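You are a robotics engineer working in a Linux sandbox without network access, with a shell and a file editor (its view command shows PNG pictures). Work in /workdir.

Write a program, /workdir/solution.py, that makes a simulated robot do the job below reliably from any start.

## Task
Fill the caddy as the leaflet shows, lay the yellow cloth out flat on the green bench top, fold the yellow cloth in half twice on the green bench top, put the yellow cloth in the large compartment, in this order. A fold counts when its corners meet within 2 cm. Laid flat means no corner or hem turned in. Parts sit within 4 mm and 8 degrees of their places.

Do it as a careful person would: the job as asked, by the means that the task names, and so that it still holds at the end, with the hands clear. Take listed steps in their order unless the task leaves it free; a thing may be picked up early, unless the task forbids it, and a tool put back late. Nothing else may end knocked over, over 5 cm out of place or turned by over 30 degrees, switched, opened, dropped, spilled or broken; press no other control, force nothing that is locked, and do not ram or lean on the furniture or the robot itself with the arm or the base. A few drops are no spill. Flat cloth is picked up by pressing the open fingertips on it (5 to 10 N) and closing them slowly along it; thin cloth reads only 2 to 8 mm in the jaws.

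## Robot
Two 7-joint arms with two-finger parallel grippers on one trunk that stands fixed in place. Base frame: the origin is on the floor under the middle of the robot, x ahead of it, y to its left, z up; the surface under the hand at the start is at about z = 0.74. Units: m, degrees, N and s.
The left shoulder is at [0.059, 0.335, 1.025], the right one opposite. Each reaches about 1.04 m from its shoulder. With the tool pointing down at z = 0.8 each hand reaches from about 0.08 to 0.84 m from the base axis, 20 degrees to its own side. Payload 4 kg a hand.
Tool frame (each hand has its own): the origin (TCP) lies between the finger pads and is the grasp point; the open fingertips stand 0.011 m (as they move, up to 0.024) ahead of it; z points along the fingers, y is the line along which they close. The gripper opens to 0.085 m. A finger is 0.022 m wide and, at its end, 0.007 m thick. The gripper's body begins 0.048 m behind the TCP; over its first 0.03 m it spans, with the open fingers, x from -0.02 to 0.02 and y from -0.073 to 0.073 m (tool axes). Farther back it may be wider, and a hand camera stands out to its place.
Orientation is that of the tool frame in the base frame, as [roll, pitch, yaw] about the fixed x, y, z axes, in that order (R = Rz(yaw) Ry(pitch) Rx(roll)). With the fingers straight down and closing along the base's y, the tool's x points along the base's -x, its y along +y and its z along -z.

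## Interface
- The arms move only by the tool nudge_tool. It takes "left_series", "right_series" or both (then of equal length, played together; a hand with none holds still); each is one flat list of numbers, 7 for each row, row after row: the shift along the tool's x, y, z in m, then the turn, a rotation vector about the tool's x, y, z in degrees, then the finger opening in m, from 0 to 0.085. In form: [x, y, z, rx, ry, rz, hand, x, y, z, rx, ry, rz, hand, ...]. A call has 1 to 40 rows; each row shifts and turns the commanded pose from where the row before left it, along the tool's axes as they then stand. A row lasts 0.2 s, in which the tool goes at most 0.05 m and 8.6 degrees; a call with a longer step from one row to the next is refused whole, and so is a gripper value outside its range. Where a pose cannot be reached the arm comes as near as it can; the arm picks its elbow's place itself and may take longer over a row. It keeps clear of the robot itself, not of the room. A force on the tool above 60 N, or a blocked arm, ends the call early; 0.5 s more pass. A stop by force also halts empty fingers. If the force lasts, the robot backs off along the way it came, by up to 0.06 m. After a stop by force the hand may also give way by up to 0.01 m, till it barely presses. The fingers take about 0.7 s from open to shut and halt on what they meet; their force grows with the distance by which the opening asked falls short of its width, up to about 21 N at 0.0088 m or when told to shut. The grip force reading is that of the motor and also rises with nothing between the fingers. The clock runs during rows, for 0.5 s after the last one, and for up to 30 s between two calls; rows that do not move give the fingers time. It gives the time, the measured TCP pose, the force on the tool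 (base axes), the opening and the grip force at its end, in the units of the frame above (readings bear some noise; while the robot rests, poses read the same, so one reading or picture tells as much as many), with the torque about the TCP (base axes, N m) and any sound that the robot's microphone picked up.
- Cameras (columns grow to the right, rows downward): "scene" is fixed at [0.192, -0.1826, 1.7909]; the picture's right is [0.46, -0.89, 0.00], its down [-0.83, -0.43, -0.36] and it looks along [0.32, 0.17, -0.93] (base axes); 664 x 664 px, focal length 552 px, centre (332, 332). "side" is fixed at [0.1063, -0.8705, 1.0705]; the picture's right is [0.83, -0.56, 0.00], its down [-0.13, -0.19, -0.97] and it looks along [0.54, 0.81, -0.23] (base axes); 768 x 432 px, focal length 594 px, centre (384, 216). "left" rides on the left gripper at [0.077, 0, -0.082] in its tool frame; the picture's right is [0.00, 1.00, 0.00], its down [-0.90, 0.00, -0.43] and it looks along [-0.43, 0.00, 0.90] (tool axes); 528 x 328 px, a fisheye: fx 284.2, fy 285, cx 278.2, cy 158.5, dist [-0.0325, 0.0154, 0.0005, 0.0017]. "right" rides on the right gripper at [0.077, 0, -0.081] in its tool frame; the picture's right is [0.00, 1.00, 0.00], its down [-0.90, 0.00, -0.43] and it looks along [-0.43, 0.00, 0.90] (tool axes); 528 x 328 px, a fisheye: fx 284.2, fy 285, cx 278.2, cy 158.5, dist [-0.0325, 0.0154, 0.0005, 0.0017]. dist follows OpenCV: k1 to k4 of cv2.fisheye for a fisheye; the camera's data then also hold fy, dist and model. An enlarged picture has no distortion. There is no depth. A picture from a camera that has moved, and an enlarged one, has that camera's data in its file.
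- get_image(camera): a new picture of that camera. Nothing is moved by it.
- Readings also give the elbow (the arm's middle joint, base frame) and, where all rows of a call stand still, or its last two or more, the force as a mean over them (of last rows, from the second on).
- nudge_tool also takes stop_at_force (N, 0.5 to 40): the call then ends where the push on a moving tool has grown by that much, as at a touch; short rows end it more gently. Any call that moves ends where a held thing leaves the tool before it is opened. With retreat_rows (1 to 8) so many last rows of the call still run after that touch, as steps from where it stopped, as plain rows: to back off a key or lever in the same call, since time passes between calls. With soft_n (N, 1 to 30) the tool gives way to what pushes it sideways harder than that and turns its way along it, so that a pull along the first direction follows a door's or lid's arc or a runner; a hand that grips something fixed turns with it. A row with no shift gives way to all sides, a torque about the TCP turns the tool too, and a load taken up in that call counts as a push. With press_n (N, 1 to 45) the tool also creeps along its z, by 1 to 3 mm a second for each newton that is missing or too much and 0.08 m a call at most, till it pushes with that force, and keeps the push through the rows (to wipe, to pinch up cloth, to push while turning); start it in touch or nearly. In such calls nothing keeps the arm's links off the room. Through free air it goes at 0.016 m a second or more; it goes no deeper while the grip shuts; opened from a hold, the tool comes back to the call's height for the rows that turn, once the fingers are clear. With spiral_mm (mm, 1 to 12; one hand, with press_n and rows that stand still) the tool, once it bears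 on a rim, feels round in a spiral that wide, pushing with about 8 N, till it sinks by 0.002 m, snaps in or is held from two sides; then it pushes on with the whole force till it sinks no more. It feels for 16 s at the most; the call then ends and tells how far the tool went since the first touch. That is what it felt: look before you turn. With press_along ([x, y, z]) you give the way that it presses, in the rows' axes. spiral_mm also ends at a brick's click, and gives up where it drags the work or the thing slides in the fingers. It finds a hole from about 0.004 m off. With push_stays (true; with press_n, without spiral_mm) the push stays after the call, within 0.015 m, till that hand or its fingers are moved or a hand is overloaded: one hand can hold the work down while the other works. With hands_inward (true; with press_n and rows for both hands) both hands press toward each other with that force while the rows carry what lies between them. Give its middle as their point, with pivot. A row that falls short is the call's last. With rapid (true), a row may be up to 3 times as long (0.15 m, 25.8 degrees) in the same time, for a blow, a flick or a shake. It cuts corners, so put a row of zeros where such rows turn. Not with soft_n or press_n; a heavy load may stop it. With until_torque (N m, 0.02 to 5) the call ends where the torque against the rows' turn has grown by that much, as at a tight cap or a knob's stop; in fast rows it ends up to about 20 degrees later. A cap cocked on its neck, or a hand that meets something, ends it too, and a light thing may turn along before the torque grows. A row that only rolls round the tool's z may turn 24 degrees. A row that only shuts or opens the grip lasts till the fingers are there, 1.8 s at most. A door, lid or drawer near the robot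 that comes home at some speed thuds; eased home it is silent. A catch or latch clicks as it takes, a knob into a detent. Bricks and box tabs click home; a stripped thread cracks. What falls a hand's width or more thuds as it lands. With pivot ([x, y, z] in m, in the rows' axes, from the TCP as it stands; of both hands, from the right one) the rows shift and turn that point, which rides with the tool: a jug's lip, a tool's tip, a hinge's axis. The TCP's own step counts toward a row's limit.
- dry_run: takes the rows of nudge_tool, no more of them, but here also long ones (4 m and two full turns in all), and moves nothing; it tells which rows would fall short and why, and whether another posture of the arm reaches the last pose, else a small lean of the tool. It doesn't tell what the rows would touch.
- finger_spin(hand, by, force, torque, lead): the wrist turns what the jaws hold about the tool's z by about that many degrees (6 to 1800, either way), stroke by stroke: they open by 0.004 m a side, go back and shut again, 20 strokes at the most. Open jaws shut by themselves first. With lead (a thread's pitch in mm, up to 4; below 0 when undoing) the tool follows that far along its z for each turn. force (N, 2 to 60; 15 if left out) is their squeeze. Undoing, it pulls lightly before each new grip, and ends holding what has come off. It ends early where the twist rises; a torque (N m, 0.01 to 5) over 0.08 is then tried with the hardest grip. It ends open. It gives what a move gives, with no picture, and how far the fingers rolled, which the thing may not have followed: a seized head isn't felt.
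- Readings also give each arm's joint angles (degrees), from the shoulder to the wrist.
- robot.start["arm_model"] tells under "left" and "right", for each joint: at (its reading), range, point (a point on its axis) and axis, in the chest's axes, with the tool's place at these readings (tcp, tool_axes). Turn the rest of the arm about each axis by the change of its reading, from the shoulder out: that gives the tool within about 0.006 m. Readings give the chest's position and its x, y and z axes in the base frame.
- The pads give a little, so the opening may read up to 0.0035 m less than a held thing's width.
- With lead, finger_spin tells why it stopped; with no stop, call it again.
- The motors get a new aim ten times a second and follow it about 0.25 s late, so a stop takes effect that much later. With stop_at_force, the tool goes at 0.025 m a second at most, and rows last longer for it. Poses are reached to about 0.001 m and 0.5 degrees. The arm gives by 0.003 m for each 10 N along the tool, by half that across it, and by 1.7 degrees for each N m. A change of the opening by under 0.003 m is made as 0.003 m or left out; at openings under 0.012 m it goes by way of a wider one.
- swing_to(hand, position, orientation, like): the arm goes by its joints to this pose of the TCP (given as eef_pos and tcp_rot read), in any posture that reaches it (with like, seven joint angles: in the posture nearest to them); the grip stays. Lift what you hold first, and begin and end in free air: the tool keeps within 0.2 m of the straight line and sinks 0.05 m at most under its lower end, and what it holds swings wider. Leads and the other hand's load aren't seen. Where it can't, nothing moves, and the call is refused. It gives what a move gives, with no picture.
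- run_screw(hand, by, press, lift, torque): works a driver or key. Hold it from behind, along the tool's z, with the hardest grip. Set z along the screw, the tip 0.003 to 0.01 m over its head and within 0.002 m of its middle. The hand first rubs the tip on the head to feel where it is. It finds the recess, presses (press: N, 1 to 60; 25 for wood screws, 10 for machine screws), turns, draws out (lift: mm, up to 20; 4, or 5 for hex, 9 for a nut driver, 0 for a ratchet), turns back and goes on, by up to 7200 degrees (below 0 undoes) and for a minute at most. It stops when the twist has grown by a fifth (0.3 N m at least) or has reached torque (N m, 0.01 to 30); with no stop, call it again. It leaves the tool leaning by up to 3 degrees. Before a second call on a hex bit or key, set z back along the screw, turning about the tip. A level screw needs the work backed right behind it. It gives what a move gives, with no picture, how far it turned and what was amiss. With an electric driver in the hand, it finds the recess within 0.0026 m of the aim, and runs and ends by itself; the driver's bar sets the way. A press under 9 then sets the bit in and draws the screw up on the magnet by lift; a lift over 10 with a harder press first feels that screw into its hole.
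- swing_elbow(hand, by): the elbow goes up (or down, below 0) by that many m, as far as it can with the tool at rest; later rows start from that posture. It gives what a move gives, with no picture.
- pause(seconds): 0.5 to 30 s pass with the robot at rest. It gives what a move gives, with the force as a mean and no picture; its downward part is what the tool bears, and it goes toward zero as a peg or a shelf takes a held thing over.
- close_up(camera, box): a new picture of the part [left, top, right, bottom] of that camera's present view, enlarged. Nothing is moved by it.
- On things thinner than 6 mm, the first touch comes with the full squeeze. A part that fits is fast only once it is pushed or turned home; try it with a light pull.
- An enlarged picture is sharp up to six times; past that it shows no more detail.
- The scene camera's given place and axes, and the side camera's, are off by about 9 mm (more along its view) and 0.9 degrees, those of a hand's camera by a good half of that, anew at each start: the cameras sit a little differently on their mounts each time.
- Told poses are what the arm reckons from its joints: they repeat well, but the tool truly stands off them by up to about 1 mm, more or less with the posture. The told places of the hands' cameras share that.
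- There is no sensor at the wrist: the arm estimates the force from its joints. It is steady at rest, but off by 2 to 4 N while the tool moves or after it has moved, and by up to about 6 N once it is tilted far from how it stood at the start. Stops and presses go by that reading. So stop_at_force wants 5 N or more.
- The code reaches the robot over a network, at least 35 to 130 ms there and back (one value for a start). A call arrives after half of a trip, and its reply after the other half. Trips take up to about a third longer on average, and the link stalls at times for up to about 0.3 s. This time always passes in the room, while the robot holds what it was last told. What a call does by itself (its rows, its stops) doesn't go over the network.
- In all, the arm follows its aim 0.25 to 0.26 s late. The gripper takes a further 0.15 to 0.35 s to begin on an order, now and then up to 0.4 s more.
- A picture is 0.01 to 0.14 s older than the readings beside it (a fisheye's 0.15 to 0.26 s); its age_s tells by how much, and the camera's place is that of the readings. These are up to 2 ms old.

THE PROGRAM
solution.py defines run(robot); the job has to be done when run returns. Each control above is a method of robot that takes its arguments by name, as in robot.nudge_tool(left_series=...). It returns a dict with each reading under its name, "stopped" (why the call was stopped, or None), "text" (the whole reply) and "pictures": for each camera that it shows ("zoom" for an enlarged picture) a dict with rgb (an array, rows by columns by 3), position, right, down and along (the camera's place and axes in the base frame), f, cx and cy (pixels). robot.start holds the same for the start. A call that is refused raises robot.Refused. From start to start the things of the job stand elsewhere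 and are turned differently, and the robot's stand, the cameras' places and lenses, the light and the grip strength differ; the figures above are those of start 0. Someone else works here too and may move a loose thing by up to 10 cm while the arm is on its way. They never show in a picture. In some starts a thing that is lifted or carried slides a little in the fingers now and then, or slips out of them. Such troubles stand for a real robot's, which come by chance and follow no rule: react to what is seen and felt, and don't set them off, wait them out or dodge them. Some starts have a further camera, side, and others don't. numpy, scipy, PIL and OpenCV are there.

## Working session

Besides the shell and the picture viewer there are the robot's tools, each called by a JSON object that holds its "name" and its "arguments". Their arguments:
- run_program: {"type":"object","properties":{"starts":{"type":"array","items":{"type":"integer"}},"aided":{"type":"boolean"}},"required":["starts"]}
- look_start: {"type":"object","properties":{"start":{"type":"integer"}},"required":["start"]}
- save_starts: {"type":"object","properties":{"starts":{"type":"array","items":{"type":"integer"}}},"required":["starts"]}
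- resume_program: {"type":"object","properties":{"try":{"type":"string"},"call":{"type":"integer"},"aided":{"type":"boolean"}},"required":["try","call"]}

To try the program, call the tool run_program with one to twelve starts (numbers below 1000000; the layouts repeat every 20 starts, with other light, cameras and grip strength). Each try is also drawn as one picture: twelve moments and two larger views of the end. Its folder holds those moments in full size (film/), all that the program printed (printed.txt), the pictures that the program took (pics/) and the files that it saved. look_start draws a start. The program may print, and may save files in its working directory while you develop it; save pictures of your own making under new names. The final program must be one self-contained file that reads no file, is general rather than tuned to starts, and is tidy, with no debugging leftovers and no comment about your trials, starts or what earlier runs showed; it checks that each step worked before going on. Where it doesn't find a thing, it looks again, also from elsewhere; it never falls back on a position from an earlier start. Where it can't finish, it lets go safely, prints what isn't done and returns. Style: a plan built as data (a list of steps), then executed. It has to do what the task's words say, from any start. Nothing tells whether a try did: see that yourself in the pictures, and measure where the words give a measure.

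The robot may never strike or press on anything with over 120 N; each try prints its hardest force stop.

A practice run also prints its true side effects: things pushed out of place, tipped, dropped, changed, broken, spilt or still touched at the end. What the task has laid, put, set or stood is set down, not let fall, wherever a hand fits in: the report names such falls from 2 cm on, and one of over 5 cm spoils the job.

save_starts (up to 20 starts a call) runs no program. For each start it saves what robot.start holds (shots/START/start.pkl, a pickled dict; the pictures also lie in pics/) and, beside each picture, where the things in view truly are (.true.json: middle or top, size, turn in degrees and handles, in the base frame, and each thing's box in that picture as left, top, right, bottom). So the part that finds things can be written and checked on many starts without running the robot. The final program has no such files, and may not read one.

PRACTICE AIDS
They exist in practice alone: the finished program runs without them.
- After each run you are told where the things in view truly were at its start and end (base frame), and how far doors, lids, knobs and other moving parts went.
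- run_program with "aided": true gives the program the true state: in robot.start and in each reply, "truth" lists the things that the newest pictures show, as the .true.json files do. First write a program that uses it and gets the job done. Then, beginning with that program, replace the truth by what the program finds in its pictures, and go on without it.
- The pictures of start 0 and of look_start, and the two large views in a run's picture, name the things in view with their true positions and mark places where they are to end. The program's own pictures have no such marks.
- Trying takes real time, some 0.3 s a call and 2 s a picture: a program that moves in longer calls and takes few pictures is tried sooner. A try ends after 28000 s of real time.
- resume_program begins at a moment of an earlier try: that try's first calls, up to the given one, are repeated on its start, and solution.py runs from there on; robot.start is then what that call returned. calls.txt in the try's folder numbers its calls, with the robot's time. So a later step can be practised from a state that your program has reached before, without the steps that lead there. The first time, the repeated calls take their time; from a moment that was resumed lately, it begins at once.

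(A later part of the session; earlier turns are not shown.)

```bash
cd /workdir/dev; cat src/60_filling.py; cat src/55_handling.py; cat src/50_workplace.py
```

```text
# ---------------------------------------------------------------- filling the caddy

@dataclass(frozen=True)
class Transfer:
    grasp: Grasp
    source: Spot
    goal: Spot
    roll: float
    seats: bool
    cost: float


class Filler(Handler):
    """Takes parts from the bench to their places in the caddy."""

    RELAY_COST = 10
    GOES = 14

    def __init__(self, place):
        super().__init__(place)
        self.retriever = Retriever(place)

    def fit(self, part):
        self.retriever.note_caddy()
        last = None
        for _ in range(self.GOES):
            try:
                if part not in self.bench.spots:
                    self.retriever.retrieve(part, last)
                if self.attempt(part):
                    self.bench.seated.append(part)
                    return
            except Mishap as mishap:
                print(f"{part.name}: {mishap}")
                log('MISHAP',part.name,mishap)
                self.place.put_down()
                last = self.bench.spots.pop(part, None)
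        raise Trouble(f"the {part.name} does not get into its place")

    def attempt(self, part):
        """Moves a part to its seat or to where the other hand can take it; tells whether it is seated."""
        transfer = self.plan(part)
        arm = transfer.grasp.arm
        self.examine(arm, part, transfer.source.yaw)
        transfer = self.plan(part)
        if transfer.grasp.arm is not arm:
            return False
        grasp = self.pick(transfer.grasp, transfer.source)
        if not transfer.seats:
            self.stand(grasp, transfer.goal)
            return False
        seat = self.sight_seat(grasp, transfer)
        if seat is None:
            self.stand(grasp, transfer.source)
            self.place.sight_caddy()
            return False
        if not self.insert(grasp, seat, transfer.roll):
            log('MISHAP did not go home')
            self.rig.go(arm, arm.aim.shifted(0.03 * UP), speed=0.06)
            self.stand(grasp, transfer.source)
            return False
        return True

    def examine(self, arm, part, heading):
        """Measures from close by where a part stands."""
        for _ in range(3):
            guess = self.bench.spots[part]
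            view = self.place.look_at(arm, at_height(guess.xy, BENCH + 0.02), 0.17 + 0.4 * part.size[0], heading)
            spot = self.bench.search([view], part, guess.xy, 0.2, 0.0015)
            if spot is None:
                raise Mishap("it is not where it was")
            fitted, share = fit_part(view, part, spot)
            self.bench.spots[part] = fitted if share > 0.6 else spot
            log('examine',part.name,round(share,2),off(part,fitted),off(part,spot))
            if share > 0.6 and length(spot.xy - guess.xy) < 0.04:
                return
        raise Mishap("it does not stand as it should")

    # ---- planning

    def finger_room(self, grasp, spot):
        side = grasp.part.size[1] / 2 + 0.015
        return float(self.bench.room(grasp.fingers(spot, side, side + 0.012), but=grasp.part).min())

    def transfer(self, arm, part, source, goal, seats):
        """The easiest way for an arm to take a part from one Spot to another, or None."""
        step = 30 if part.round else 180
        shifts = (0.035, 0.06) if part is DIVIDER else (0.0,) if part.round else (0.0, 0.03)
        rolls = (0,) if not seats else (12, -12) if part is DIVIDER else (6, -6, 9, -9)
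        best = None
        for pitch, shift in itertools.product(self.PITCHES, shifts):
            grasp, base = Grasp(arm, part, pitch, shift), abs(pitch) + 150 * (shift - shifts[0])
            goals = grasp.ways(goal, 180 if seats else step, rolls) if not best or base < best.cost else []
            goals = [(end, roll, last, abs(grasp.least_roll(end, roll))) for end, roll, last in goals]
            for start, _, first in grasp.ways(source, step) if goals else []:
                cramped = 1200 * np.clip(0.012 - self.finger_room(grasp, start), 0.0, 0.03)
                for end, roll, last, slant in goals:
                    cost = base + cramped + abs(roll) / 10 + slant * (30 if part is DIVIDER else 2.5)
                    cost += (abs(first - last) + abs(first) / 2) / 100
                    if not best or cost < best.cost:
                        best = Transfer(grasp, start, end, roll, seats, cost)
        return best

    def plan(self, part):
        """A Transfer to the part's seat, or else to a Spot from which one is possible."""
        source, seat = self.bench.spots[part], part.seat_in(self.bench.caddy)
        arms = sorted(self.place.arms, key=lambda arm: length(arm.shoulder[:2] - seat.xy))
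        options = [way for arm in arms if (way := self.transfer(arm, part, source, seat, True))]
        if all(way.cost > self.RELAY_COST for way in options):
            relays = (self.relay(arms, part, source, spot, seat) for spot in self.free_spots(part))
            options += itertools.islice(filter(None, relays), 3)
        if not options:
            raise Trouble(f"no hand can bring the {part.name} to its place")
        return min(options, key=lambda way: way.cost)

    def relay(self, arms, part, source, spot, seat):
        """The first of two Transfers that seat a part by way of a Spot, with the cost of both, or None."""
        second = self.transfer(arms[0], part, spot, seat, True)
        firsts = [way for arm in arms if second and (way := self.transfer(arm, part, source, spot, False))]
        first = min(firsts, key=lambda way: way.cost, default=None)
        return first and replace(first, cost=first.cost + second.cost + self.RELAY_COST)

    # ---- handling

    def pick(self, grasp, spot):
        """Grips a part where it stands; returns the grasp as it turned out."""
        arm, part, pose = grasp.arm, grasp.part, grasp.pose(spot, BENCH)
        spare = np.clip(2 * self.finger_room(grasp, spot) + 0.02, 0.012, 0.03)
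        above = pose.shifted((part.size[2] - part.tips + 0.015) * UP)
        self.place.reach(arm, above, opening=part.size[1] + spare, still=3)
        found, share = fit_part(self.place.eyes[arm].look(), part, spot, (20, 10, 4))
        log('pre',part.name,round(share,2),(spot.local(found.xy)*1000).round(1),off(part,found))
        if share < 0.35 or length(found.xy - spot.xy) > 0.006:
            raise Mishap("it is not where it was")
        blocked = self.rig.feel(arm, pose, pose.pos[2])
        if not blocked or arm.pose.pos[2] < pose.pos[2] + 0.003:
            self.rig.trim(arm, pose)
            if self.clasp(grasp):
                hand = Spot(spot.xy + (arm.pose.pos - pose.pos)[:2], spot.yaw)
                found, share = fit_part(self.place.eyes[arm].look(), part, hand, (14, 8, 4))
                log('picked',part.name,arm.side,grasp.pitch,arm.width,round(share,2),(hand.local(found.xy)*1000).round(1),off(part,found))
                del self.bench.spots[part]
                return replace(grasp, shift=grasp.shift + (hand.local(found.xy)[0] if share > 0.4 else 0.0))
        self.place.withdraw(arm)
        raise Mishap("the fingers did not get hold of it")

    def stand(self, grasp, spot):
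        self.set_down(grasp, spot)
        self.bench.spots[grasp.part] = spot

    def sight_seat(self, grasp, transfer):
        """Carries the part over its seat and looks at the caddy; returns the seat as it lies now, or None."""
        arm, views = grasp.arm, []
        self.carry(grasp, transfer.goal, transfer.roll)
        over = arm.aim
        for pose in (over.shifted(at_height(shift * toward(over.heading), 0.0)) for shift in (0.0, 0.04, -0.04)):
            if views and not arm.can_run([pose]):
                continue
            if views:
                self.rig.go(arm, pose, speed=0.1, still=2)
            views.append(self.place.eyes[arm].look(None, [grasp.solid(grasp.part.shape[0])]))
            caddy = fit_caddy(views, self.bench.caddy, (16, 8, 6, 3, 2))
            log('hover',caddy and offc(caddy), 'in hand',inhand(grasp),transfer.roll,grasp.least_roll(transfer.goal,transfer.roll))
            if caddy is not None:
                self.bench.caddy, seat = caddy, grasp.part.seat_in(caddy)
                return replace(seat, yaw=transfer.goal.yaw + wrap(seat.yaw - transfer.goal.yaw, 180))
        return None

    def insert(self, grasp, seat, roll):
        """Dips the part's low edge into the seat, slides it against the seat's side and rights it there.

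        Returns whether it is home; if not, it is in the hand.
        """
        arm, part = grasp.arm, grasp.part
        side, last = np.sign(roll), grasp.least_roll(seat, roll)
        home = grasp.pose(seat, CADDY_FLOOR, last)

        def pose(x, y, tilt, foot):
            return grasp.pose(replace(seat, xy=seat.place([x, side * y])), foot, tilt)

        sweep = 0.0 if part.round else 0.0025
        entry = pose(sweep, 0.0025, roll, CADDY_FLOOR)
        self.rig.go(arm, entry.at(arm.aim.pos[2]), speed=0.05)
        self.rig.feel(arm, entry.shifted((part.rim - 0.004) * UP), entry.pos[2] + part.rim)
        self.check_hold(grasp)
        foot = CADDY_FLOOR + arm.pose.pos[2] - entry.pos[2]
        rows = (0, 2, 7, 9, 15, 21, 24, 30)
        course = np.array([(sweep, 0.0025, roll), (sweep, 0.0025, roll), (-sweep, 0.0025, roll), (0, 0.0025, roll),
                           (0, -0.0028, roll), (0, -0.002, last), (0, 0, last), (0, 0, last)])
        steps = np.array([np.interp(range(rows[-1]), rows, values) for values in course.T]).T
        self.rig.bear_down(arm, [pose(*step, foot) for step in steps], 6)
        if arm.pose.pos[2] > home.pos[2] + 0.0015:
            self.rig.bear_down(arm, [arm.aim] * 8, 9)
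        log('foot',round((foot-CADDY_FLOOR)*1000,1),'left',round((arm.pose.pos[2]-home.pos[2])*1000,1),arm.force,inhand(grasp))
        self.check_hold(grasp)
        if arm.pose.pos[2] > home.pos[2] + 0.009:
            return False
        rise = self.feel_top(grasp, home)
        self.rig.robot.get_image(camera=arm.side)
        t=tr(part); c=truth('wooden caddy'); log('SEATED',part.name,'rise',round(rise*1000,1),t and ((Spot(np.array(c['centre'][:2]),c['yaw']).local(t['centre'])-part.seat[:2])*1000).round(1),t and round((t['centre'][2]-part.size[2]/2-CADDY_FLOOR)*1000),t and t.get('tilt'),'caddy',offc(self.bench.caddy))
        if abs(rise) < 0.0025:
            return True
        self.rig.grip({arm: part.size[1] + 0.012})
        self.rig.feel(arm, home.shifted(rise * UP), home.pos[2] + rise)
        self.clasp(grasp)
        self.check_hold(grasp)
        return False

    def feel_top(self, grasp, home):
        """Lets go and taps the part's top with the shut fingers; returns how far above its place that is."""
        arm, part = grasp.arm, grasp.part
        tap = home.shifted((part.size[2] - part.tips + fingertip(0.0) - fingertip(part.gauge)) * UP)
        self.rig.grip({arm: arm.width + 0.007}, 2)
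        self.rig.go(arm, tap.shifted(0.018 * UP), speed=0.08)
        self.rig.grip({arm: 0.0})
        self.rig.feel(arm, tap.shifted(-0.005 * UP), tap.pos[2])
        rise = arm.pose.pos[2] - tap.pos[2]
        self.rig.go(arm, tap.shifted(0.02 * UP), speed=0.08)
        return rise
# ---------------------------------------------------------------- handling parts

@dataclass(frozen=True)
class Grasp:
    """How a hand holds a part: pitched about the closing line, and `shift` off its middle toward the camera."""
    arm: Arm
    part: Part
    pitch: float
    shift: float

    def pose(self, spot, foot, roll=0.0):
        """The tool's pose for the part at a Spot that is turned like the hand's heading; `roll` tips it toward -y."""
        tips = [-self.shift, 0.0, self.part.tips + 0.008 * abs(toward(self.pitch)[1])]
        upright = with_tips_at(tips, 0.0, lean_toward((1.0, 0.0), self.pitch), self.part.gauge)
        turn = spin(spot.yaw) @ turn_matrix(np.radians([roll, 0.0, 0.0]))
        foot += abs(toward(roll)[1]) * self.part.size[1] / 2
        return Pose.from_axes(at_height(spot.xy, foot) + turn @ upright.pos, turn @ upright.axes)

    def centred(self, middle, heading, roll):
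        """The tool's pose that has the part's middle at a point."""
        pose = self.pose(Spot(np.zeros(2), heading), 0.0, roll)
        return replace(pose, pos=middle - pose.axes @ self.solid(UP * self.part.size[2] / 2))

    def strain(self, spot, roll):
        """The wrist's angle when it stands the part at a Spot, or None if it cannot."""
        postures = [self.arm.posture(self.pose(spot, BENCH + height, roll)) for height in (0.0, 0.07)]
        return None if any(joints is None for joints in postures) else float(np.degrees(postures[0][6]))

    def ways(self, spot, step, rolls=(0,)):
        """The turns of a Spot, `step` apart, at which it works, each with its roll and its wrist angle."""
        turned = [replace(spot, yaw=spot.yaw + turn) for turn in range(0, 360, step)]
        return [(way, roll, strain) for way in turned for roll in rolls if (strain := self.strain(way, roll)) is not None]

    def least_roll(self, spot, roll):
        """How much of a roll has to stay for the arm to reach a Spot."""
        return next((roll * share for share in (0.0, 0.3, 0.6) if self.strain(spot, roll * share) is not None), roll)

    def solid(self, points):
        """Points of the held part in the tool's frame."""
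        pose = self.pose(Spot(np.zeros(2)), 0.0)
        return (points - pose.pos) @ pose.axes

    def fingers(self, spot, near, far):
        """Points of the ground under the fingers, between these distances from the part's middle line."""
        sides = np.outer((1, -1), np.linspace(near, far, 6)).ravel()
        return spot.place(block(np.array([-0.011, 0.0, 0.011]) - self.shift, sides, [0.0]))

    @property
    def firm(self):
        """Whether the opening tells that the part is between the fingers."""
        slack = 0.0025 + 0.06 * self.part.gauge + self.part.doubt
        return self.arm.width > 0.005 and abs(self.arm.width - self.part.gauge) < slack


class Handler:
    """Grips, carries and sets down parts."""

    PITCHES = (0, 7, -7, 14, -14, 22, -22)

    def __init__(self, place):
        self.place, self.rig, self.bench = place, place.rig, place.bench

    def free_spots(self, part):
        """Spots on the open bench with room for a part and for fingers, those between the arms first."""
        near = np.array([0.48, 0.0])
        grid = block(np.arange(-0.3, 0.31, 0.03), np.arange(-0.39, 0.4, 0.03), [0.0])[:, :2] + near
        outline = block(np.linspace(-0.5, 0.5, 7) * part.size[0], np.array([-0.5, 0.5]) * part.size[1], [0.0])
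        spots = []
        for yaw in (0,) if part.round else (0, 45, 90, 135):
            points = grid[:, None] + Spot(np.zeros(2), yaw).place(outline[:, :2])
            room = np.minimum(self.bench.room(points, but=part), self.bench.inset(points)).min(1)
            spots += [(length(xy - near) - 4 * min(gap, 0.06), Spot(xy, yaw)) for xy, gap in zip(grid, room) if gap > 0.03]
        return [spot for _, spot in sorted(spots, key=lambda pair: pair[0])[:40]]

    def clasp(self, grasp):
        self.rig.grip({grasp.arm: min(grasp.part.size[1], grasp.arm.opening)}, 2)
        self.rig.grip({grasp.arm: 0.0})
        return grasp.firm

    def check_hold(self, grasp):
        if not grasp.firm:
            log('LOST',grasp.arm.width); show(grasp.arm); self.rig.robot.get_image(camera='scene'); log(tr(grasp.part))
            if grasp.arm.width < 0.001:
                self.place.withdraw(grasp.arm)
            self.bench.spots[grasp.part] = Spot(grasp.arm.pose.pos[:2], grasp.arm.pose.heading)
            raise Mishap("it slipped out of the fingers")

    def carry(self, grasp, spot, roll=0.0):
        """Carries the held part to just over a Spot."""
        arm = grasp.arm
        line = np.linspace(arm.aim.pos[:2], spot.xy, 20)
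        height = 0.085 if self.bench.cloth.gap(line).min() < grasp.part.size[0] / 2 + 0.04 else 0.056
        goal = grasp.pose(spot, BENCH + 0.056, roll)
        level = grasp.pose(spot, BENCH + 0.056, grasp.least_roll(spot, roll))
        stopped = self.rig.travel(arm, level, level.pos[2] + height - 0.056, speed=0.12)
        self.check_hold(grasp)
        stopped = stopped or self.rig.go(arm, goal, speed=0.12, still=2)
        self.check_hold(grasp)
        if stopped:
            raise Mishap("the hand did not get through with it")

    def set_down(self, grasp, spot, roll=0.0):
        arm, pose = grasp.arm, grasp.pose(spot, BENCH, roll)
        self.carry(grasp, spot, roll)
        self.rig.feel(arm, pose.shifted(-0.002 * UP), pose.pos[2])
        self.rig.bear_down(arm, [arm.aim] * (5 + int(grasp.part.doubt / 0.003)), 6)
        log('set',grasp.part.name,round((arm.pose.pos[2]-pose.pos[2])*1000,1),arm.force,arm.width)
        self.check_hold(grasp)
        self.place.withdraw(arm)
# ---------------------------------------------------------------- the arms at the bench

CRUISE = BENCH + 0.13


class Workplace:
    """The arms, their cameras and what these have shown of the bench."""

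    def __init__(self, robot):
        self.rig = Rig(robot)
        self.arms = list(self.rig.arms.values())
        self.eyes = {arm: Eye(self.rig, arm) for arm in self.arms}
        self.bench = None

    @staticmethod
    def stations(arm, shift=(0.0, 0.0)):
        """Poses from which an arm sees its half of the bench, the inner one first."""
        targets = [at_height(np.add((0.5, arm.sign * y), shift), BENCH) for y in (0.16, 0.5)]
        return [viewing_pose(target, 0.47, arm.sign * 90, -16) for target in targets]

    def reach(self, arm, pose, **options):
        """Takes an empty hand to a pose, by the joints where rows cannot get it there."""
        for _ in range(2):
            if any(map(arm.can_run, arm.routes(pose, CRUISE))):
                stopped = self.rig.travel(arm, pose, CRUISE, **options)
            elif (joints := arm.posture(pose, 3)) is None:
                raise Mishap(f"the {arm.side} arm does not reach {np.round(pose.pos, 3)}")
            else:
                self.rig.go(arm, arm.raised(arm.aim, CRUISE), **options)
                stopped = self.rig.swing(arm, pose, joints)
            if not stopped and length(arm.pose.pos - pose.pos) < 0.01:
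                return
            if stopped and not let_slip(stopped):
                break
        raise Mishap(f"the {arm.side} hand did not get to {np.round(pose.pos, 3)}")

    def park(self, arm):
        """Takes a hand out of the way and eases its arm's posture."""
        home = Pose(arm.around(arm.sign * 47, 0.40, 1.02), arm.sign * 110)
        if length(arm.aim.pos - home.pos) > 0.02:
            self.reach(arm, home, speed=0.24)
        if arm.strained:
            log('  relax',arm.side,np.degrees(arm.joints).round())
            self.rig.swing(arm, home, arm.posture(home))

    def withdraw(self, arm):
        """Opens the fingers a little and draws them back from what they held."""
        self.rig.grip({arm: arm.width + 0.007}, 2)
        self.rig.go(arm, arm.aim.shifted(-0.045 * arm.aim.axes[:, 2]), speed=0.12)

    def put_down(self):
        """Lowers whatever a hand still holds till it rests, and lets go of it."""
        for arm in self.arms:
            if arm.opening < 0.001 < arm.width:
                low = arm.aim.at(min(arm.aim.pos[2], BENCH + 0.03))
                log('put down',arm.side,arm.width)
                self.rig.feel(arm, low, low.pos[2])
                self.withdraw(arm)

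    def retire(self):
        """Lets go and parks both arms; one that the other holds up goes after it."""
        self.put_down()
        for arm in self.arms + self.arms:
            try:
                self.park(arm)
            except Mishap as mishap:
                print(f"parking: {mishap}")
                log('MISHAP parking',mishap)

    def get_ready(self):
        """Brings the arms into a known posture, calibrates their cameras and finds everything on the bench."""
        views = []
        for arm in self.arms:
            outer = self.stations(arm)[1]
            self.rig.swing(arm, outer, arm.posture(outer))
        for arm, eye in self.eyes.items():
            shots, fingers = [], []
            for pose in self.stations(arm):
                self.reach(arm, pose, opening=WIDE_OPEN, still=3)
                shots.append((eye.picture(), arm.pose, arm.width))
                fingers += eye.finger_pictures()
            eye.calibrate(fingers, [shot[0] for shot in shots])
            views += [eye.view(*shot) for shot in shots]
        self.bench = Bench(views)
        for arm in self.arms:
            arm.room = self.bench.hand_room

    def survey(self, shift=(0.0, 0.0), but=None):
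        """Looks over the whole bench again; returns the views."""
        views = []
        for arm, eye in self.eyes.items():
            self.park(self.rig.other(arm))
            for pose in self.stations(arm, shift):
                self.reach(arm, pose, opening=WIDE_OPEN, still=3, speed=0.24)
                views.append(eye.look(None))
        self.bench.update(views, but)
        return views

    def sight_caddy(self):
        """Measures anew where the caddy stands; returns a view of it."""
        caddy = self.bench.caddy
        arm = self.rig.left if caddy.xy[1] > 0.0 else self.rig.right
        heading = arm.sign * 100 + wrap(caddy.yaw - arm.sign * 100, 180)
        for _ in range(2):
            view = self.look_at(arm, at_height(self.bench.caddy.xy, CADDY_TOP), 0.4, heading, None)
            found = fit_caddy([view], self.bench.caddy)
            log('caddy',found and offc(found))
            if found is not None:
                self.bench.caddy = found
                break
            self.survey()
        return view

    def viewpoint(self, arm, target, distance, heading):
        """A pose from which an arm sees a target from above, with about this heading, or None."""
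        options = itertools.product((0, 30, -30, 60, -60, 90, -90, 135, -135, 180), (0, -15, 12, 24, 36))
        for turn, pitch in sorted(options, key=lambda option: abs(option[0]) / 6 + abs(option[1] + 5)):
            pose = viewing_pose(target, distance, heading + turn, pitch)
            if arm.posture(pose, 10) is not None:
                return pose
        return None

    def look_at(self, arm, target, distance, heading, box=MIDDLE_BOX):
        pose = self.viewpoint(arm, target, distance, heading)
        if pose is None:
            raise Trouble(f"the {arm.side} hand cannot get a view of {np.round(target, 2)}")
        self.park(self.rig.other(arm))
        if arm.strained:
            self.park(arm)
        self.reach(arm, pose, opening=WIDE_OPEN, still=3, speed=0.24)
        return self.eyes[arm].look(box)
```

```bash
cd /workdir/dev; cat e44.py; cat c43.py; cat e45.py; cat c45.py; cat src/70_sheet.py; cat flips.py; cat summ.py
```

```text
def second(h,roll,short,lift):
    angles=[a for a in range(20,161,20) if a<=90 or 0.004+FLAP*toward(a)[1]>h+0.012]
    return Lay(FLAP-short,CLOTH_SIDE/2,face=-1,lift=lift,course=((2*FLAP-short,0,0.012,0,-45),
      *((FLAP*(1+toward(a)[0])-short,0,0.004+FLAP*toward(a)[1],0,max(-45,min(a-90,roll))) for a in angles),(0,0,h,0,roll)))
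PLANS=[(0.034,62,0.004,0.018),(0.05,66,0.009,0.018),(0.024,58,0.0,0.014)]
@exp
def run(robot):
    global SECOND_FOLD
    k=variant(); SECOND_FOLD=second(*PLANS[k]); log(PLANS[k])
    place=prep(robot,'46'); F=Folder(place)
    F.where=Spot(np.array([0.44,0.017]),90.0); F.layers=2; F.closed=np.array([1.0,0])
    rel=F.release
    def release(m):
        zs(robot,'down'); robot.get_image(camera='left'); rel(m); robot.get_image(camera='left'); c=zs(robot,'released'); log((1000*m.lane.local(c)).round().tolist())
    F.release=release
    log('STEP fold the cloth in half again',0); F.fold_again()
def corners(robot,tag,before=None,frame=None):
    robot.get_image(camera='scene'); c=np.array(truth('cloth')['own_corners'])
    d=[int(round(1000*length(c[i]-c[j]))) for i,j in ((0,1),(1,2),(2,3),(3,0),(0,2),(1,3))]
    log(tag,'z',np.int32(np.round((c[:,2]-BENCH)*1000)),'d',d,'' if before is None else 'moved %s'%np.int32(np.round(1000*((c-before)[:,:2]@np.array([frame,across(frame)]).T))).tolist())
    return c
def slide(F,arm,start,goal,opening=0.084,press=6):
    place,rig=F.place,F.rig
    nip=Nip(start.xy,toward(start.yaw),span=opening,still=0.0,press=press)
    turn=wrap(goal.yaw-start.yaw); shift=goal.xy-start.xy
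    at=lambda h,s: replace(h,nip=replace(nip,point=start.xy+s*shift,inward=toward(start.yaw+s*turn)))
    h=next(h for h,j in F.planner.holds(arm,nip) if arm.wind(j,h.on_bench(0.006,opening),at(h,1).on_bench(0.006,opening),True)[0] is not None)
    place.park(rig.other(arm)); place.reach(arm,h.on_bench(0.06,opening),opening=opening,speed=0.24)
    rig.go(arm,h.on_bench(0.008,opening),speed=0.1,still=1)
    n=int(max(length(shift)/0.022,abs(turn)/5))+3
    hs=[at(h,s) for s in [0]*6+list(eased(n))+[1,1]]
    st=rig.play({arm:[(k.on_bench(0.008,opening),opening) for k in hs]},press_n=press)
    log('   slid; tip z',round(1000*(arm.pose.pos[2]-fingertip(opening)-BENCH),1),arm.force,st,'err',(arm.pose.pos[:2]-goal.xy).round(4))
    F.shake_off({arm:hs[-1].on_bench(0.06,opening)})
    F.where=goal
def flat_pose(lane,facing,s,z,lean,opening=0.0,jaw=0):
    """fingertip midpoint (jaw=0) or the outer(+1)/inner(-1) fingertip at s along the lane, z up"""
    turn=spin(lane.yaw)@nod(-lean); axes=turn@spin(90*facing)@FINGERS_DOWN
    p=at_height(lane.place([s,0.0]),BENCH+z)+jaw*opening/2*turn[:,0]
    return Pose.from_axes(p-fingertip(opening)*axes[:,2],axes)
def edge_fold(robot,F,over=0.021,out=0.006,depth=0.021,z=0.01,lean=55,end=(0.016,-48),aside=0.0,pics=True):
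    place,rig=F.place,F.rig; arm=rig.left
    s=F.sheet or F.see(); c=corners(robot,'start')
    e=place.bench.left_end(); yaw=s.spot.yaw+180*(toward(s.spot.yaw)[1]>0)
    lane=Spot(e.place([0.0,e.local([0.45,0.0])[1]]),e.yaw+180)
    slide(F,arm,Spot(s.spot.xy,yaw),Spot(lane.place([CLOTH_SIDE/2-over-0.002,0]),lane.yaw))
    c=corners(robot,'slid',c,toward(lane.yaw)); log('  local',(lane.local(c)*1000).round().tolist())
    end=(CLOTH_SIDE-over-depth-0.003,*end)
    P=lambda *a,**k: flat_pose(replace(lane,xy=lane.place([0,aside])),facing,*a,**k)
    for facing in (1,-1):
        j=arm.posture(P(-out,-0.03,lean,0.06,1)); 
        ok=j is not None and arm.wind(j,P(-out,0.003,lean),P(*end),True)[0] is not None
        if ok: break
    o=0.06; g=depth-over
    place.reach(arm,P(-out-0.04,0.04,lean,o,1),opening=o,speed=0.24)
    rig.go(arm,P(-out-0.04,-0.03,lean,o,1),P(-out,-0.03,lean,o,1),speed=0.1,still=2); log('under',arm.force)
    if pics: robot.get_image(camera='left')
    rig.go(arm,P(-out,z,lean,o,1),P(g,z,lean,o,1),speed=0.06,still=2); log('up',arm.force); c=corners(robot,'scooped',c,toward(lane.yaw))
    if pics: robot.get_image(camera='left')
    ops=list(np.linspace(o,0,9)); rig.play({arm:[(P(g,z,lean,now,1),nx) for now,nx in zip([o]*2+ops+[0,0],ops+[0]*4)]})
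    log('grip',arm.width,arm.force); c=corners(robot,'gripped',c,toward(lane.yaw))
    if pics: robot.get_image(camera='left')
    hinge=CLOTH_SIDE/2-over; radius=CLOTH_SIDE/2-depth
    def arc(a): return P(hinge-radius*toward(a)[0],0.004+radius*toward(a)[1],np.clip(90-a,end[2],lean))
    last=5
    for a in (90,160):
        rig.play({arm:[(arc(b),0.0) for b in list(np.linspace(last,a,14)[1:])+[a]]}); last=a
        c=corners(robot,'arc %d w %.1f'%(a,arm.width*1000),c,toward(lane.yaw))
        if pics: robot.get_image(camera='left')
    rig.go(arm,P(*end),speed=0.06,still=2); c=corners(robot,'down',c,toward(lane.yaw))
    if pics: robot.get_image(camera='left')
    rig.play({arm:[(P(*end,now,-1),nx) for now,nx in zip((0,0,0.008,0.016,0.024),(0.008,0.016,0.024,0.024,0.024))]})
    F.shake_off({arm:P(end[0]+0.03,end[1]+0.012,end[2],0.024,-1)},speed=0.08)
    F.shake_off({arm:P(end[0]+0.04,0.1,end[2]/2,0.024,-1)})
    c=corners(robot,'released',c,toward(lane.yaw)); log('  local',(lane.local(c)*1000).round().tolist())
    F.where=Spot(lane.place([hinge+0.073,0]),lane.yaw); F.see()
V1=dict(D=0.042,ops=(0,0.052,0.044))
V3=dict(D=0.042,ops=(0,0.056))
V4=dict(D=0.042,ops=(0,0.056,0.038,0.056))
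V5=dict(D=0.032,ops=(0,0.052,0.036,0.052))
V6=dict(D=0.032,ops=(0,0.052,0.044))
PLANS=[[(V1,V4,V4,V1)],[(V3,V3,V3,V3),(V5,V5,V6,V6)]]
def tips_now(robot,ideal):
    robot.get_image(camera='scene'); t=truth('cloth'); c=np.array(t['own_corners']); mid=ideal.mean(0)
    out=[]
    for p,q in zip(c,ideal):
        u=unit(mid-q); out.append([int(round(1000*v)) for v in ((p[:2]-q)@u,(p[:2]-q)@across(u),p[2]-BENCH)])
    return out,'d',[int(round(1000*length(c[i]-c[(i+1)%4]))) for i in range(4)],'top',round(1000*(t['top_z']-BENCH))
def ideal_tips(F):
    s=F.sheet or F.see(); tips=s.fitted((CLOTH_SIDE,CLOTH_SIDE)).place(CLOTH_SIDE*np.array([(-0.5,-0.5),(0.5,-0.5),(0.5,0.5),(-0.5,0.5)]))
    c=np.array(truth('cloth')['own_corners'])[:,:2]
    return np.array([tips[np.argmin(length(tips-p))] for p in c])
def crimp(robot,F,tip,inward,D,ops,roll=-2,press=7,still=0.0,pic=False):
    nip=Nip(tip+D*inward,inward,span=max(ops),still=still,roll=roll,press=press)
    hold=F.planner.crews([nip])[0][0][0]
    F.layers=0; F.come_over({hold.arm:hold.on_bench(0.05,ops[0])},ops[0])
    seq=[ops[0]]
    for a,b in zip(ops,ops[1:]): seq+=list(np.linspace(a,b,max(int(abs(b-a)/0.008),1)+1)[1:])+[b]
    F.stroke([hold],seq)
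    if pic: robot.get_image(camera=hold.arm.side)
    F.shake_off({hold.arm:hold.on_bench(0.05,ops[-1])})
    if pic: robot.get_image(camera=hold.arm.side)
@exp
def run(robot):
    place=prep(robot,'154'); F=Folder(place); k=variant(); F.where=Spot(np.array([0.53,0.1]),90.0)
    for plan in PLANS[k]:
        F.sheet=None; ideal=ideal_tips(F); log('before',*tips_now(robot,ideal))
        for i,v in enumerate(plan):
            if v is None: continue
            crimp(robot,F,ideal[i],unit(ideal.mean(0)-ideal[i]),pic=True,**v); log(i,v,*tips_now(robot,ideal))
    F.see()
# ---------------------------------------------------------------- the cloth as it is seen

CLOTH_SIDE = 0.293
STEP = 0.001


@dataclass(frozen=True)
class Corner:
    """A bend of the outline; `trust` is the chance that it is one of the cloth's own corners."""
    index: int
    tip: np.ndarray
    inward: np.ndarray
    angle: float
    trust: float


@dataclass(frozen=True)
class Lack:
    """A point that the cloth should reach and does not, by `depth`; `inward` leads from it to the cloth.

    It is `ruffled` where shadows tell that what is turned in lies on top.
    """
    point: np.ndarray
    inward: np.ndarray
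    depth: float
    ruffled: bool


class Sheet:
    """The cloth's outline, as points one STEP apart that run anticlockwise."""

    def __init__(self, chart, line):
        self.chart = chart
        line = ndimage.gaussian_filter1d(line, 1.2, axis=0, mode="wrap")
        line = line if np.sum(cross2(line, np.roll(line, -1, 0))) > 0 else line[::-1]
        run = np.concatenate([[0.0], np.cumsum(length(np.diff(line, axis=0)))])
        self.line = np.stack([np.interp(np.arange(0, run[-1], STEP), run, values) for values in line.T], -1)
        self.patch = Patch(chart, chart.filled(self.line))
        self.cover = area(self.line) / CLOTH_SIDE ** 2
        self.spot, self.size = bounding(self.line)
        self.unseen = self.line[chart.read(chart.gaps(~chart.seen), self.line) < 0.003]
        self.corners = self.find_corners()

    def stretch(self, index, first, last):
        """The points from `first` to `last` metres along the outline, counted from an index."""
        steps = np.linspace(first, last, int(abs(last - first) / STEP) + 1) / STEP
        return self.line[(index + np.int32(np.round(steps))) % len(self.line)]

    def angles(self, reach):
        """The inner angle at each point, taken this far to both sides."""
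        ahead, behind = (np.roll(self.line, way * int(reach / STEP), 0) - self.line for way in (-1, 1))
        return np.degrees(np.arctan2(cross2(ahead, behind), np.sum(ahead * behind, -1))) % 360

    def find_corners(self):
        angles = {reach: self.angles(reach / 1000) for reach in (4, 8, 9, 28, 45)}
        sharp = angles[9] + angles[28]
        peaks = np.flatnonzero((sharp == ndimage.minimum_filter1d(sharp, 41, mode="wrap")) & (angles[28] < 145))
        corners = []
        for index in peaks:
            sides = [self.stretch(index, way * 0.004, way * 0.03) for way in (1, -1)]
            inward = unit(sum(unit(side[-1] - side[0]) for side in sides))
            tip = self.line[index] - 0.0015 * inward
            misshapen = (0.04 * max(angles[45][index] - 95, 0) + 0.04 * max(angles[4][index] - 95, 0)
                         + 0.145 * max(88 - angles[8][index], 0))
            trust = 1 / (1 + np.exp(misshapen + self.roundness(index, tip)))
            corners.append(Corner(index, tip, inward, angles[28][index], float(trust)))
        return corners

    @cached_property
    def shading(self):
        """The cloth's brightness and how steeply that changes, unmixed with what lies around it."""
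        inner = np.float32(self.patch.gaps + 1.0 < -0.002)
        fine, coarse = (cv2.GaussianBlur(self.chart.light * inner, (0, 0), blur)
                        / (cv2.GaussianBlur(inner, (0, 0), blur) + 1e-3) for blur in (1.0, 2.0))
        return fine, np.hypot(*np.gradient(coarse))

    def near(self, point, radius, inset):
        """Points round a point that lie this far within the outline."""
        disc = block(*[np.arange(-radius, radius, 0.002)] * 2, [0.0])[:, :2]
        return point + disc[(length(disc) < radius) & (self.patch.gap(point + disc) < -inset)]

    def roundness(self, index, tip):
        """The log odds that a corner is made by a fold, which darkens and shines toward its edge, and not by two hems."""
        (light, slope), chart = self.shading, self.chart
        shade, sheen = [], []
        for way in (1, -1):
            edge = self.stretch(index, way * 0.004, way * 0.026)
            inward = way * across(unit(edge[-1] - edge[0]))
            shade.append(abs(np.mean(chart.read(light, edge + 0.0025 * inward) - chart.read(light, edge + 0.007 * inward))))
            sheen.append(np.mean(chart.read(chart.blue, edge + 0.002 * inward) - chart.read(chart.blue, edge + 0.006 * inward)))
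        near = self.near(tip, 0.036, 0.0025)
        wavy = np.sqrt(np.mean(chart.read(slope, near) ** 2)) if len(near) else 1.0
        return 7.0 + np.log([max(shade) + 0.01, max(*sheen, 0.0) + 0.02, wavy + 0.002]) @ (0.7, 1.36, 0.86)

    def straight(self, corner, way):
        """How far the outline runs on from a corner before it bends off."""
        points = self.stretch(corner.index, 0.0, way * 1.1 * CLOTH_SIDE)
        onward = np.sum(unit(points[35:-20] - points[0]) * unit(points[55:] - points[35:-20]), -1)
        return STEP * (45 + np.argmax(np.append(onward < 0.9, True)))

    def hem_point(self, corner, way, run):
        """A point of the hem this far from a corner, and the way into the cloth there."""
        edge = self.stretch(corner.index, way * (run - 0.015), way * (run + 0.005))
        return edge[-6], way * across(unit(edge[-1] - edge[0]))

    def fitted(self, size):
        """The Spot of the rectangle of this size that holds the outline and follows most of it."""
        def misses(x):
            gaps = spot_of(x).gap(self.line[::3], size)
            return np.where(gaps > 0, 2 * gaps, gaps)
        start = [*self.spot.xy, np.radians(self.spot.yaw)]
        return spot_of(least_squares(misses, start, loss="soft_l1", f_scale=0.002, x_scale=0.01).x)

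    def lacks(self, size):
        """Where the outline falls short of a rectangle's of this size, the worst place first."""
        tips = self.fitted(size).place(np.multiply(size, [(-0.5, -0.5), (0.5, -0.5), (0.5, 0.5), (-0.5, 0.5)]))
        sides = list(zip(tips, np.roll(tips, -1, 0)))
        points = np.vstack([np.linspace(start, end, 20, endpoint=False) for start, end in sides])
        inwards = [toward(bearing(end - start) + (90 if k else 45)) for start, end in sides for k in range(20)]
        depths, nearest = cKDTree(self.line).query(points)
        depths *= self.patch.gap(points) > 0
        lacks = []
        for k in np.argsort(-depths - 0.003 * (np.arange(80) % 20 == 0)):
            if all(length(points[k] - lack.point) > 0.1 for lack in lacks):
                inward = unit(self.line[nearest[k]] - points[k] + 0.008 * inwards[k])
                near = self.near(self.line[nearest[k]], 0.04, 0.002)
                ruffled = len(near) > 0 and np.percentile(self.chart.read(self.shading[1], near), 97) > 0.016
                lacks.append(Lack(points[k], inward, float(depths[k]), ruffled))
        return lacks
"""flips.py pattern: corners before and after each flip, in the flip's lane frame"""
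import sys,glob,re,pickle,numpy as np
for d in sorted(sum([glob.glob('/workdir/runs/'+a) for a in sys.argv[1].split(',')],[])):
    L=open(d+'/log.txt').read().splitlines(); S,M=pickle.load(open(d+'/sheets.pkl','rb')); last=None
    for i,l in enumerate(L):
        m=re.search(r'SEE (\d+)',l)
        if m: last=int(m[1])
        m=re.search(r'flip (\S+) (\S+) \[ *(\S+) +(\S+) *\] (\S+)',l)
        if m and last+1<len(S):
            o=np.array([float(m[3]),float(m[4]),0.74]); a=np.radians(float(m[5])); R=np.array([[np.cos(a),-np.sin(a),0],[np.sin(a),np.cos(a),0],[0,0,1]])
            A,B=[np.int32(np.round((np.array(S[k]['truth']['own_corners'])-o)@R*1000)) for k in (last,last+1)]
            order=np.lexsort((A[:,2],A[:,0]>100))
            xy=max(np.linalg.norm((p-q)[:2]) for p in B for q in B); d3=max(np.linalg.norm(p-q) for p in B for q in B)
            print(d[-8:],last+1,'xy %2d 3d %2d'%(xy,d3),'| rest',*[f'{A[k].tolist()}>{B[k].tolist()}' for k in order[:2]],'| move',*[f'{(A[k]-[254,0,0]).tolist()}>{B[k].tolist()}' for k in order[2:]])
"""summ.py pattern : one compact block per run"""
import sys,glob,re
for d in sorted(sum([glob.glob('/workdir/runs/'+a) for a in sys.argv[1].split(',')],[])):
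    out=[]; t=0
    try: L=open(d+'/log.txt').read().splitlines()
    except Exception as e: print(d,e); continue
    for l in L:
        m=re.match(r'\[(\d+)\] +(.*)',l)
        if not m: out.append('\n   !'+l[-150:]) if 'Error' in l else None; continue
        t,x=int(m[1]),m[2]
        if x.startswith('STEP'):
            k={'lay the':'\n  LAY','fold the cloth in half again':'\n  F2','fold the':'\n  F1','put the cloth':'\n  STOW','slide the':'\n  SLIDE'}
            n=next((v for a,v in k.items() if x[5:].startswith(a)),None)
            if n: out.append(f'{n}@{x.split()[-1]}/{t}s')
        elif x.startswith('SEE '):
            m=re.match(r'SEE (\d+) cover (\S+) size \[ *(\d+)\. +(\d+)\. *\] lacks \[(\d+).*open (\S+) top (\S+) d (.*)',x)
            if not m: out.append(x[:60]); continue
            c=float(m[2]); D=list(map(int,m[8].split())); top=0 if m[7]=='None' else round((float(m[7])-.74)*1000)
            cur=[o for o in out if o.startswith('\n  ')][-1][3:5]
            if cur=='LA': out.append(f'[{m[1]}: {c}'+(f' lack{m[5]} min{min(D[:4])}/{min(D[4:])} h{top}' if c>0.9 else '')+']')
            elif cur=='F1': out.append(f'[{m[1]}: {m[3]}x{m[4]} gaps{sorted(D)[:2]} h{top}]')
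            else: out.append(f'[{m[1]}: {m[3]}x{m[4]} max{max(D)} {D} h{top}]')
        elif x.startswith('lifted'): out.append('w'+'/'.join(str(round(float(v)*1000,1)) for v in re.findall(r'[\d.e-]+',x.split('] [')[-1])))
        elif x.startswith('ridge'): out.append('r%.1f'%(1000*float(x.split()[1])))
        elif x.startswith('overhang'): out.append('ov'+x.split()[1])
        elif x.startswith('end shift'): out.append('e'+x.split()[-1])
        elif x.startswith('slide'): out.append('slide'+x.split()[-1])
        elif x.startswith('other lane'): out.append('otherlane')
        elif x.startswith('fold'): out.append('trail'+x.split()[-1])
        elif re.match('toss|pair|wipe|fetch',x): out.append(x.split()[0]+('-hem' if 'hem' in x else ''))
        elif x.startswith('move') and x.endswith('face 1') and [o for o in out if o.startswith('\n  ')][-1][3:5]=='LA': out.append('same')
        elif x.startswith('SEATED'): pass
        elif re.match('MISHAP|SPOILT|TROUBLE|STOPPED|LOST|DONE|unreach|!|REC|FINAL',x): out.append('<'+x[:int(sys.argv[2]) if len(sys.argv)>2 else 70]+'>')
    print('==',d.split('/')[-1],f'{t}s',' '.join(out))
```

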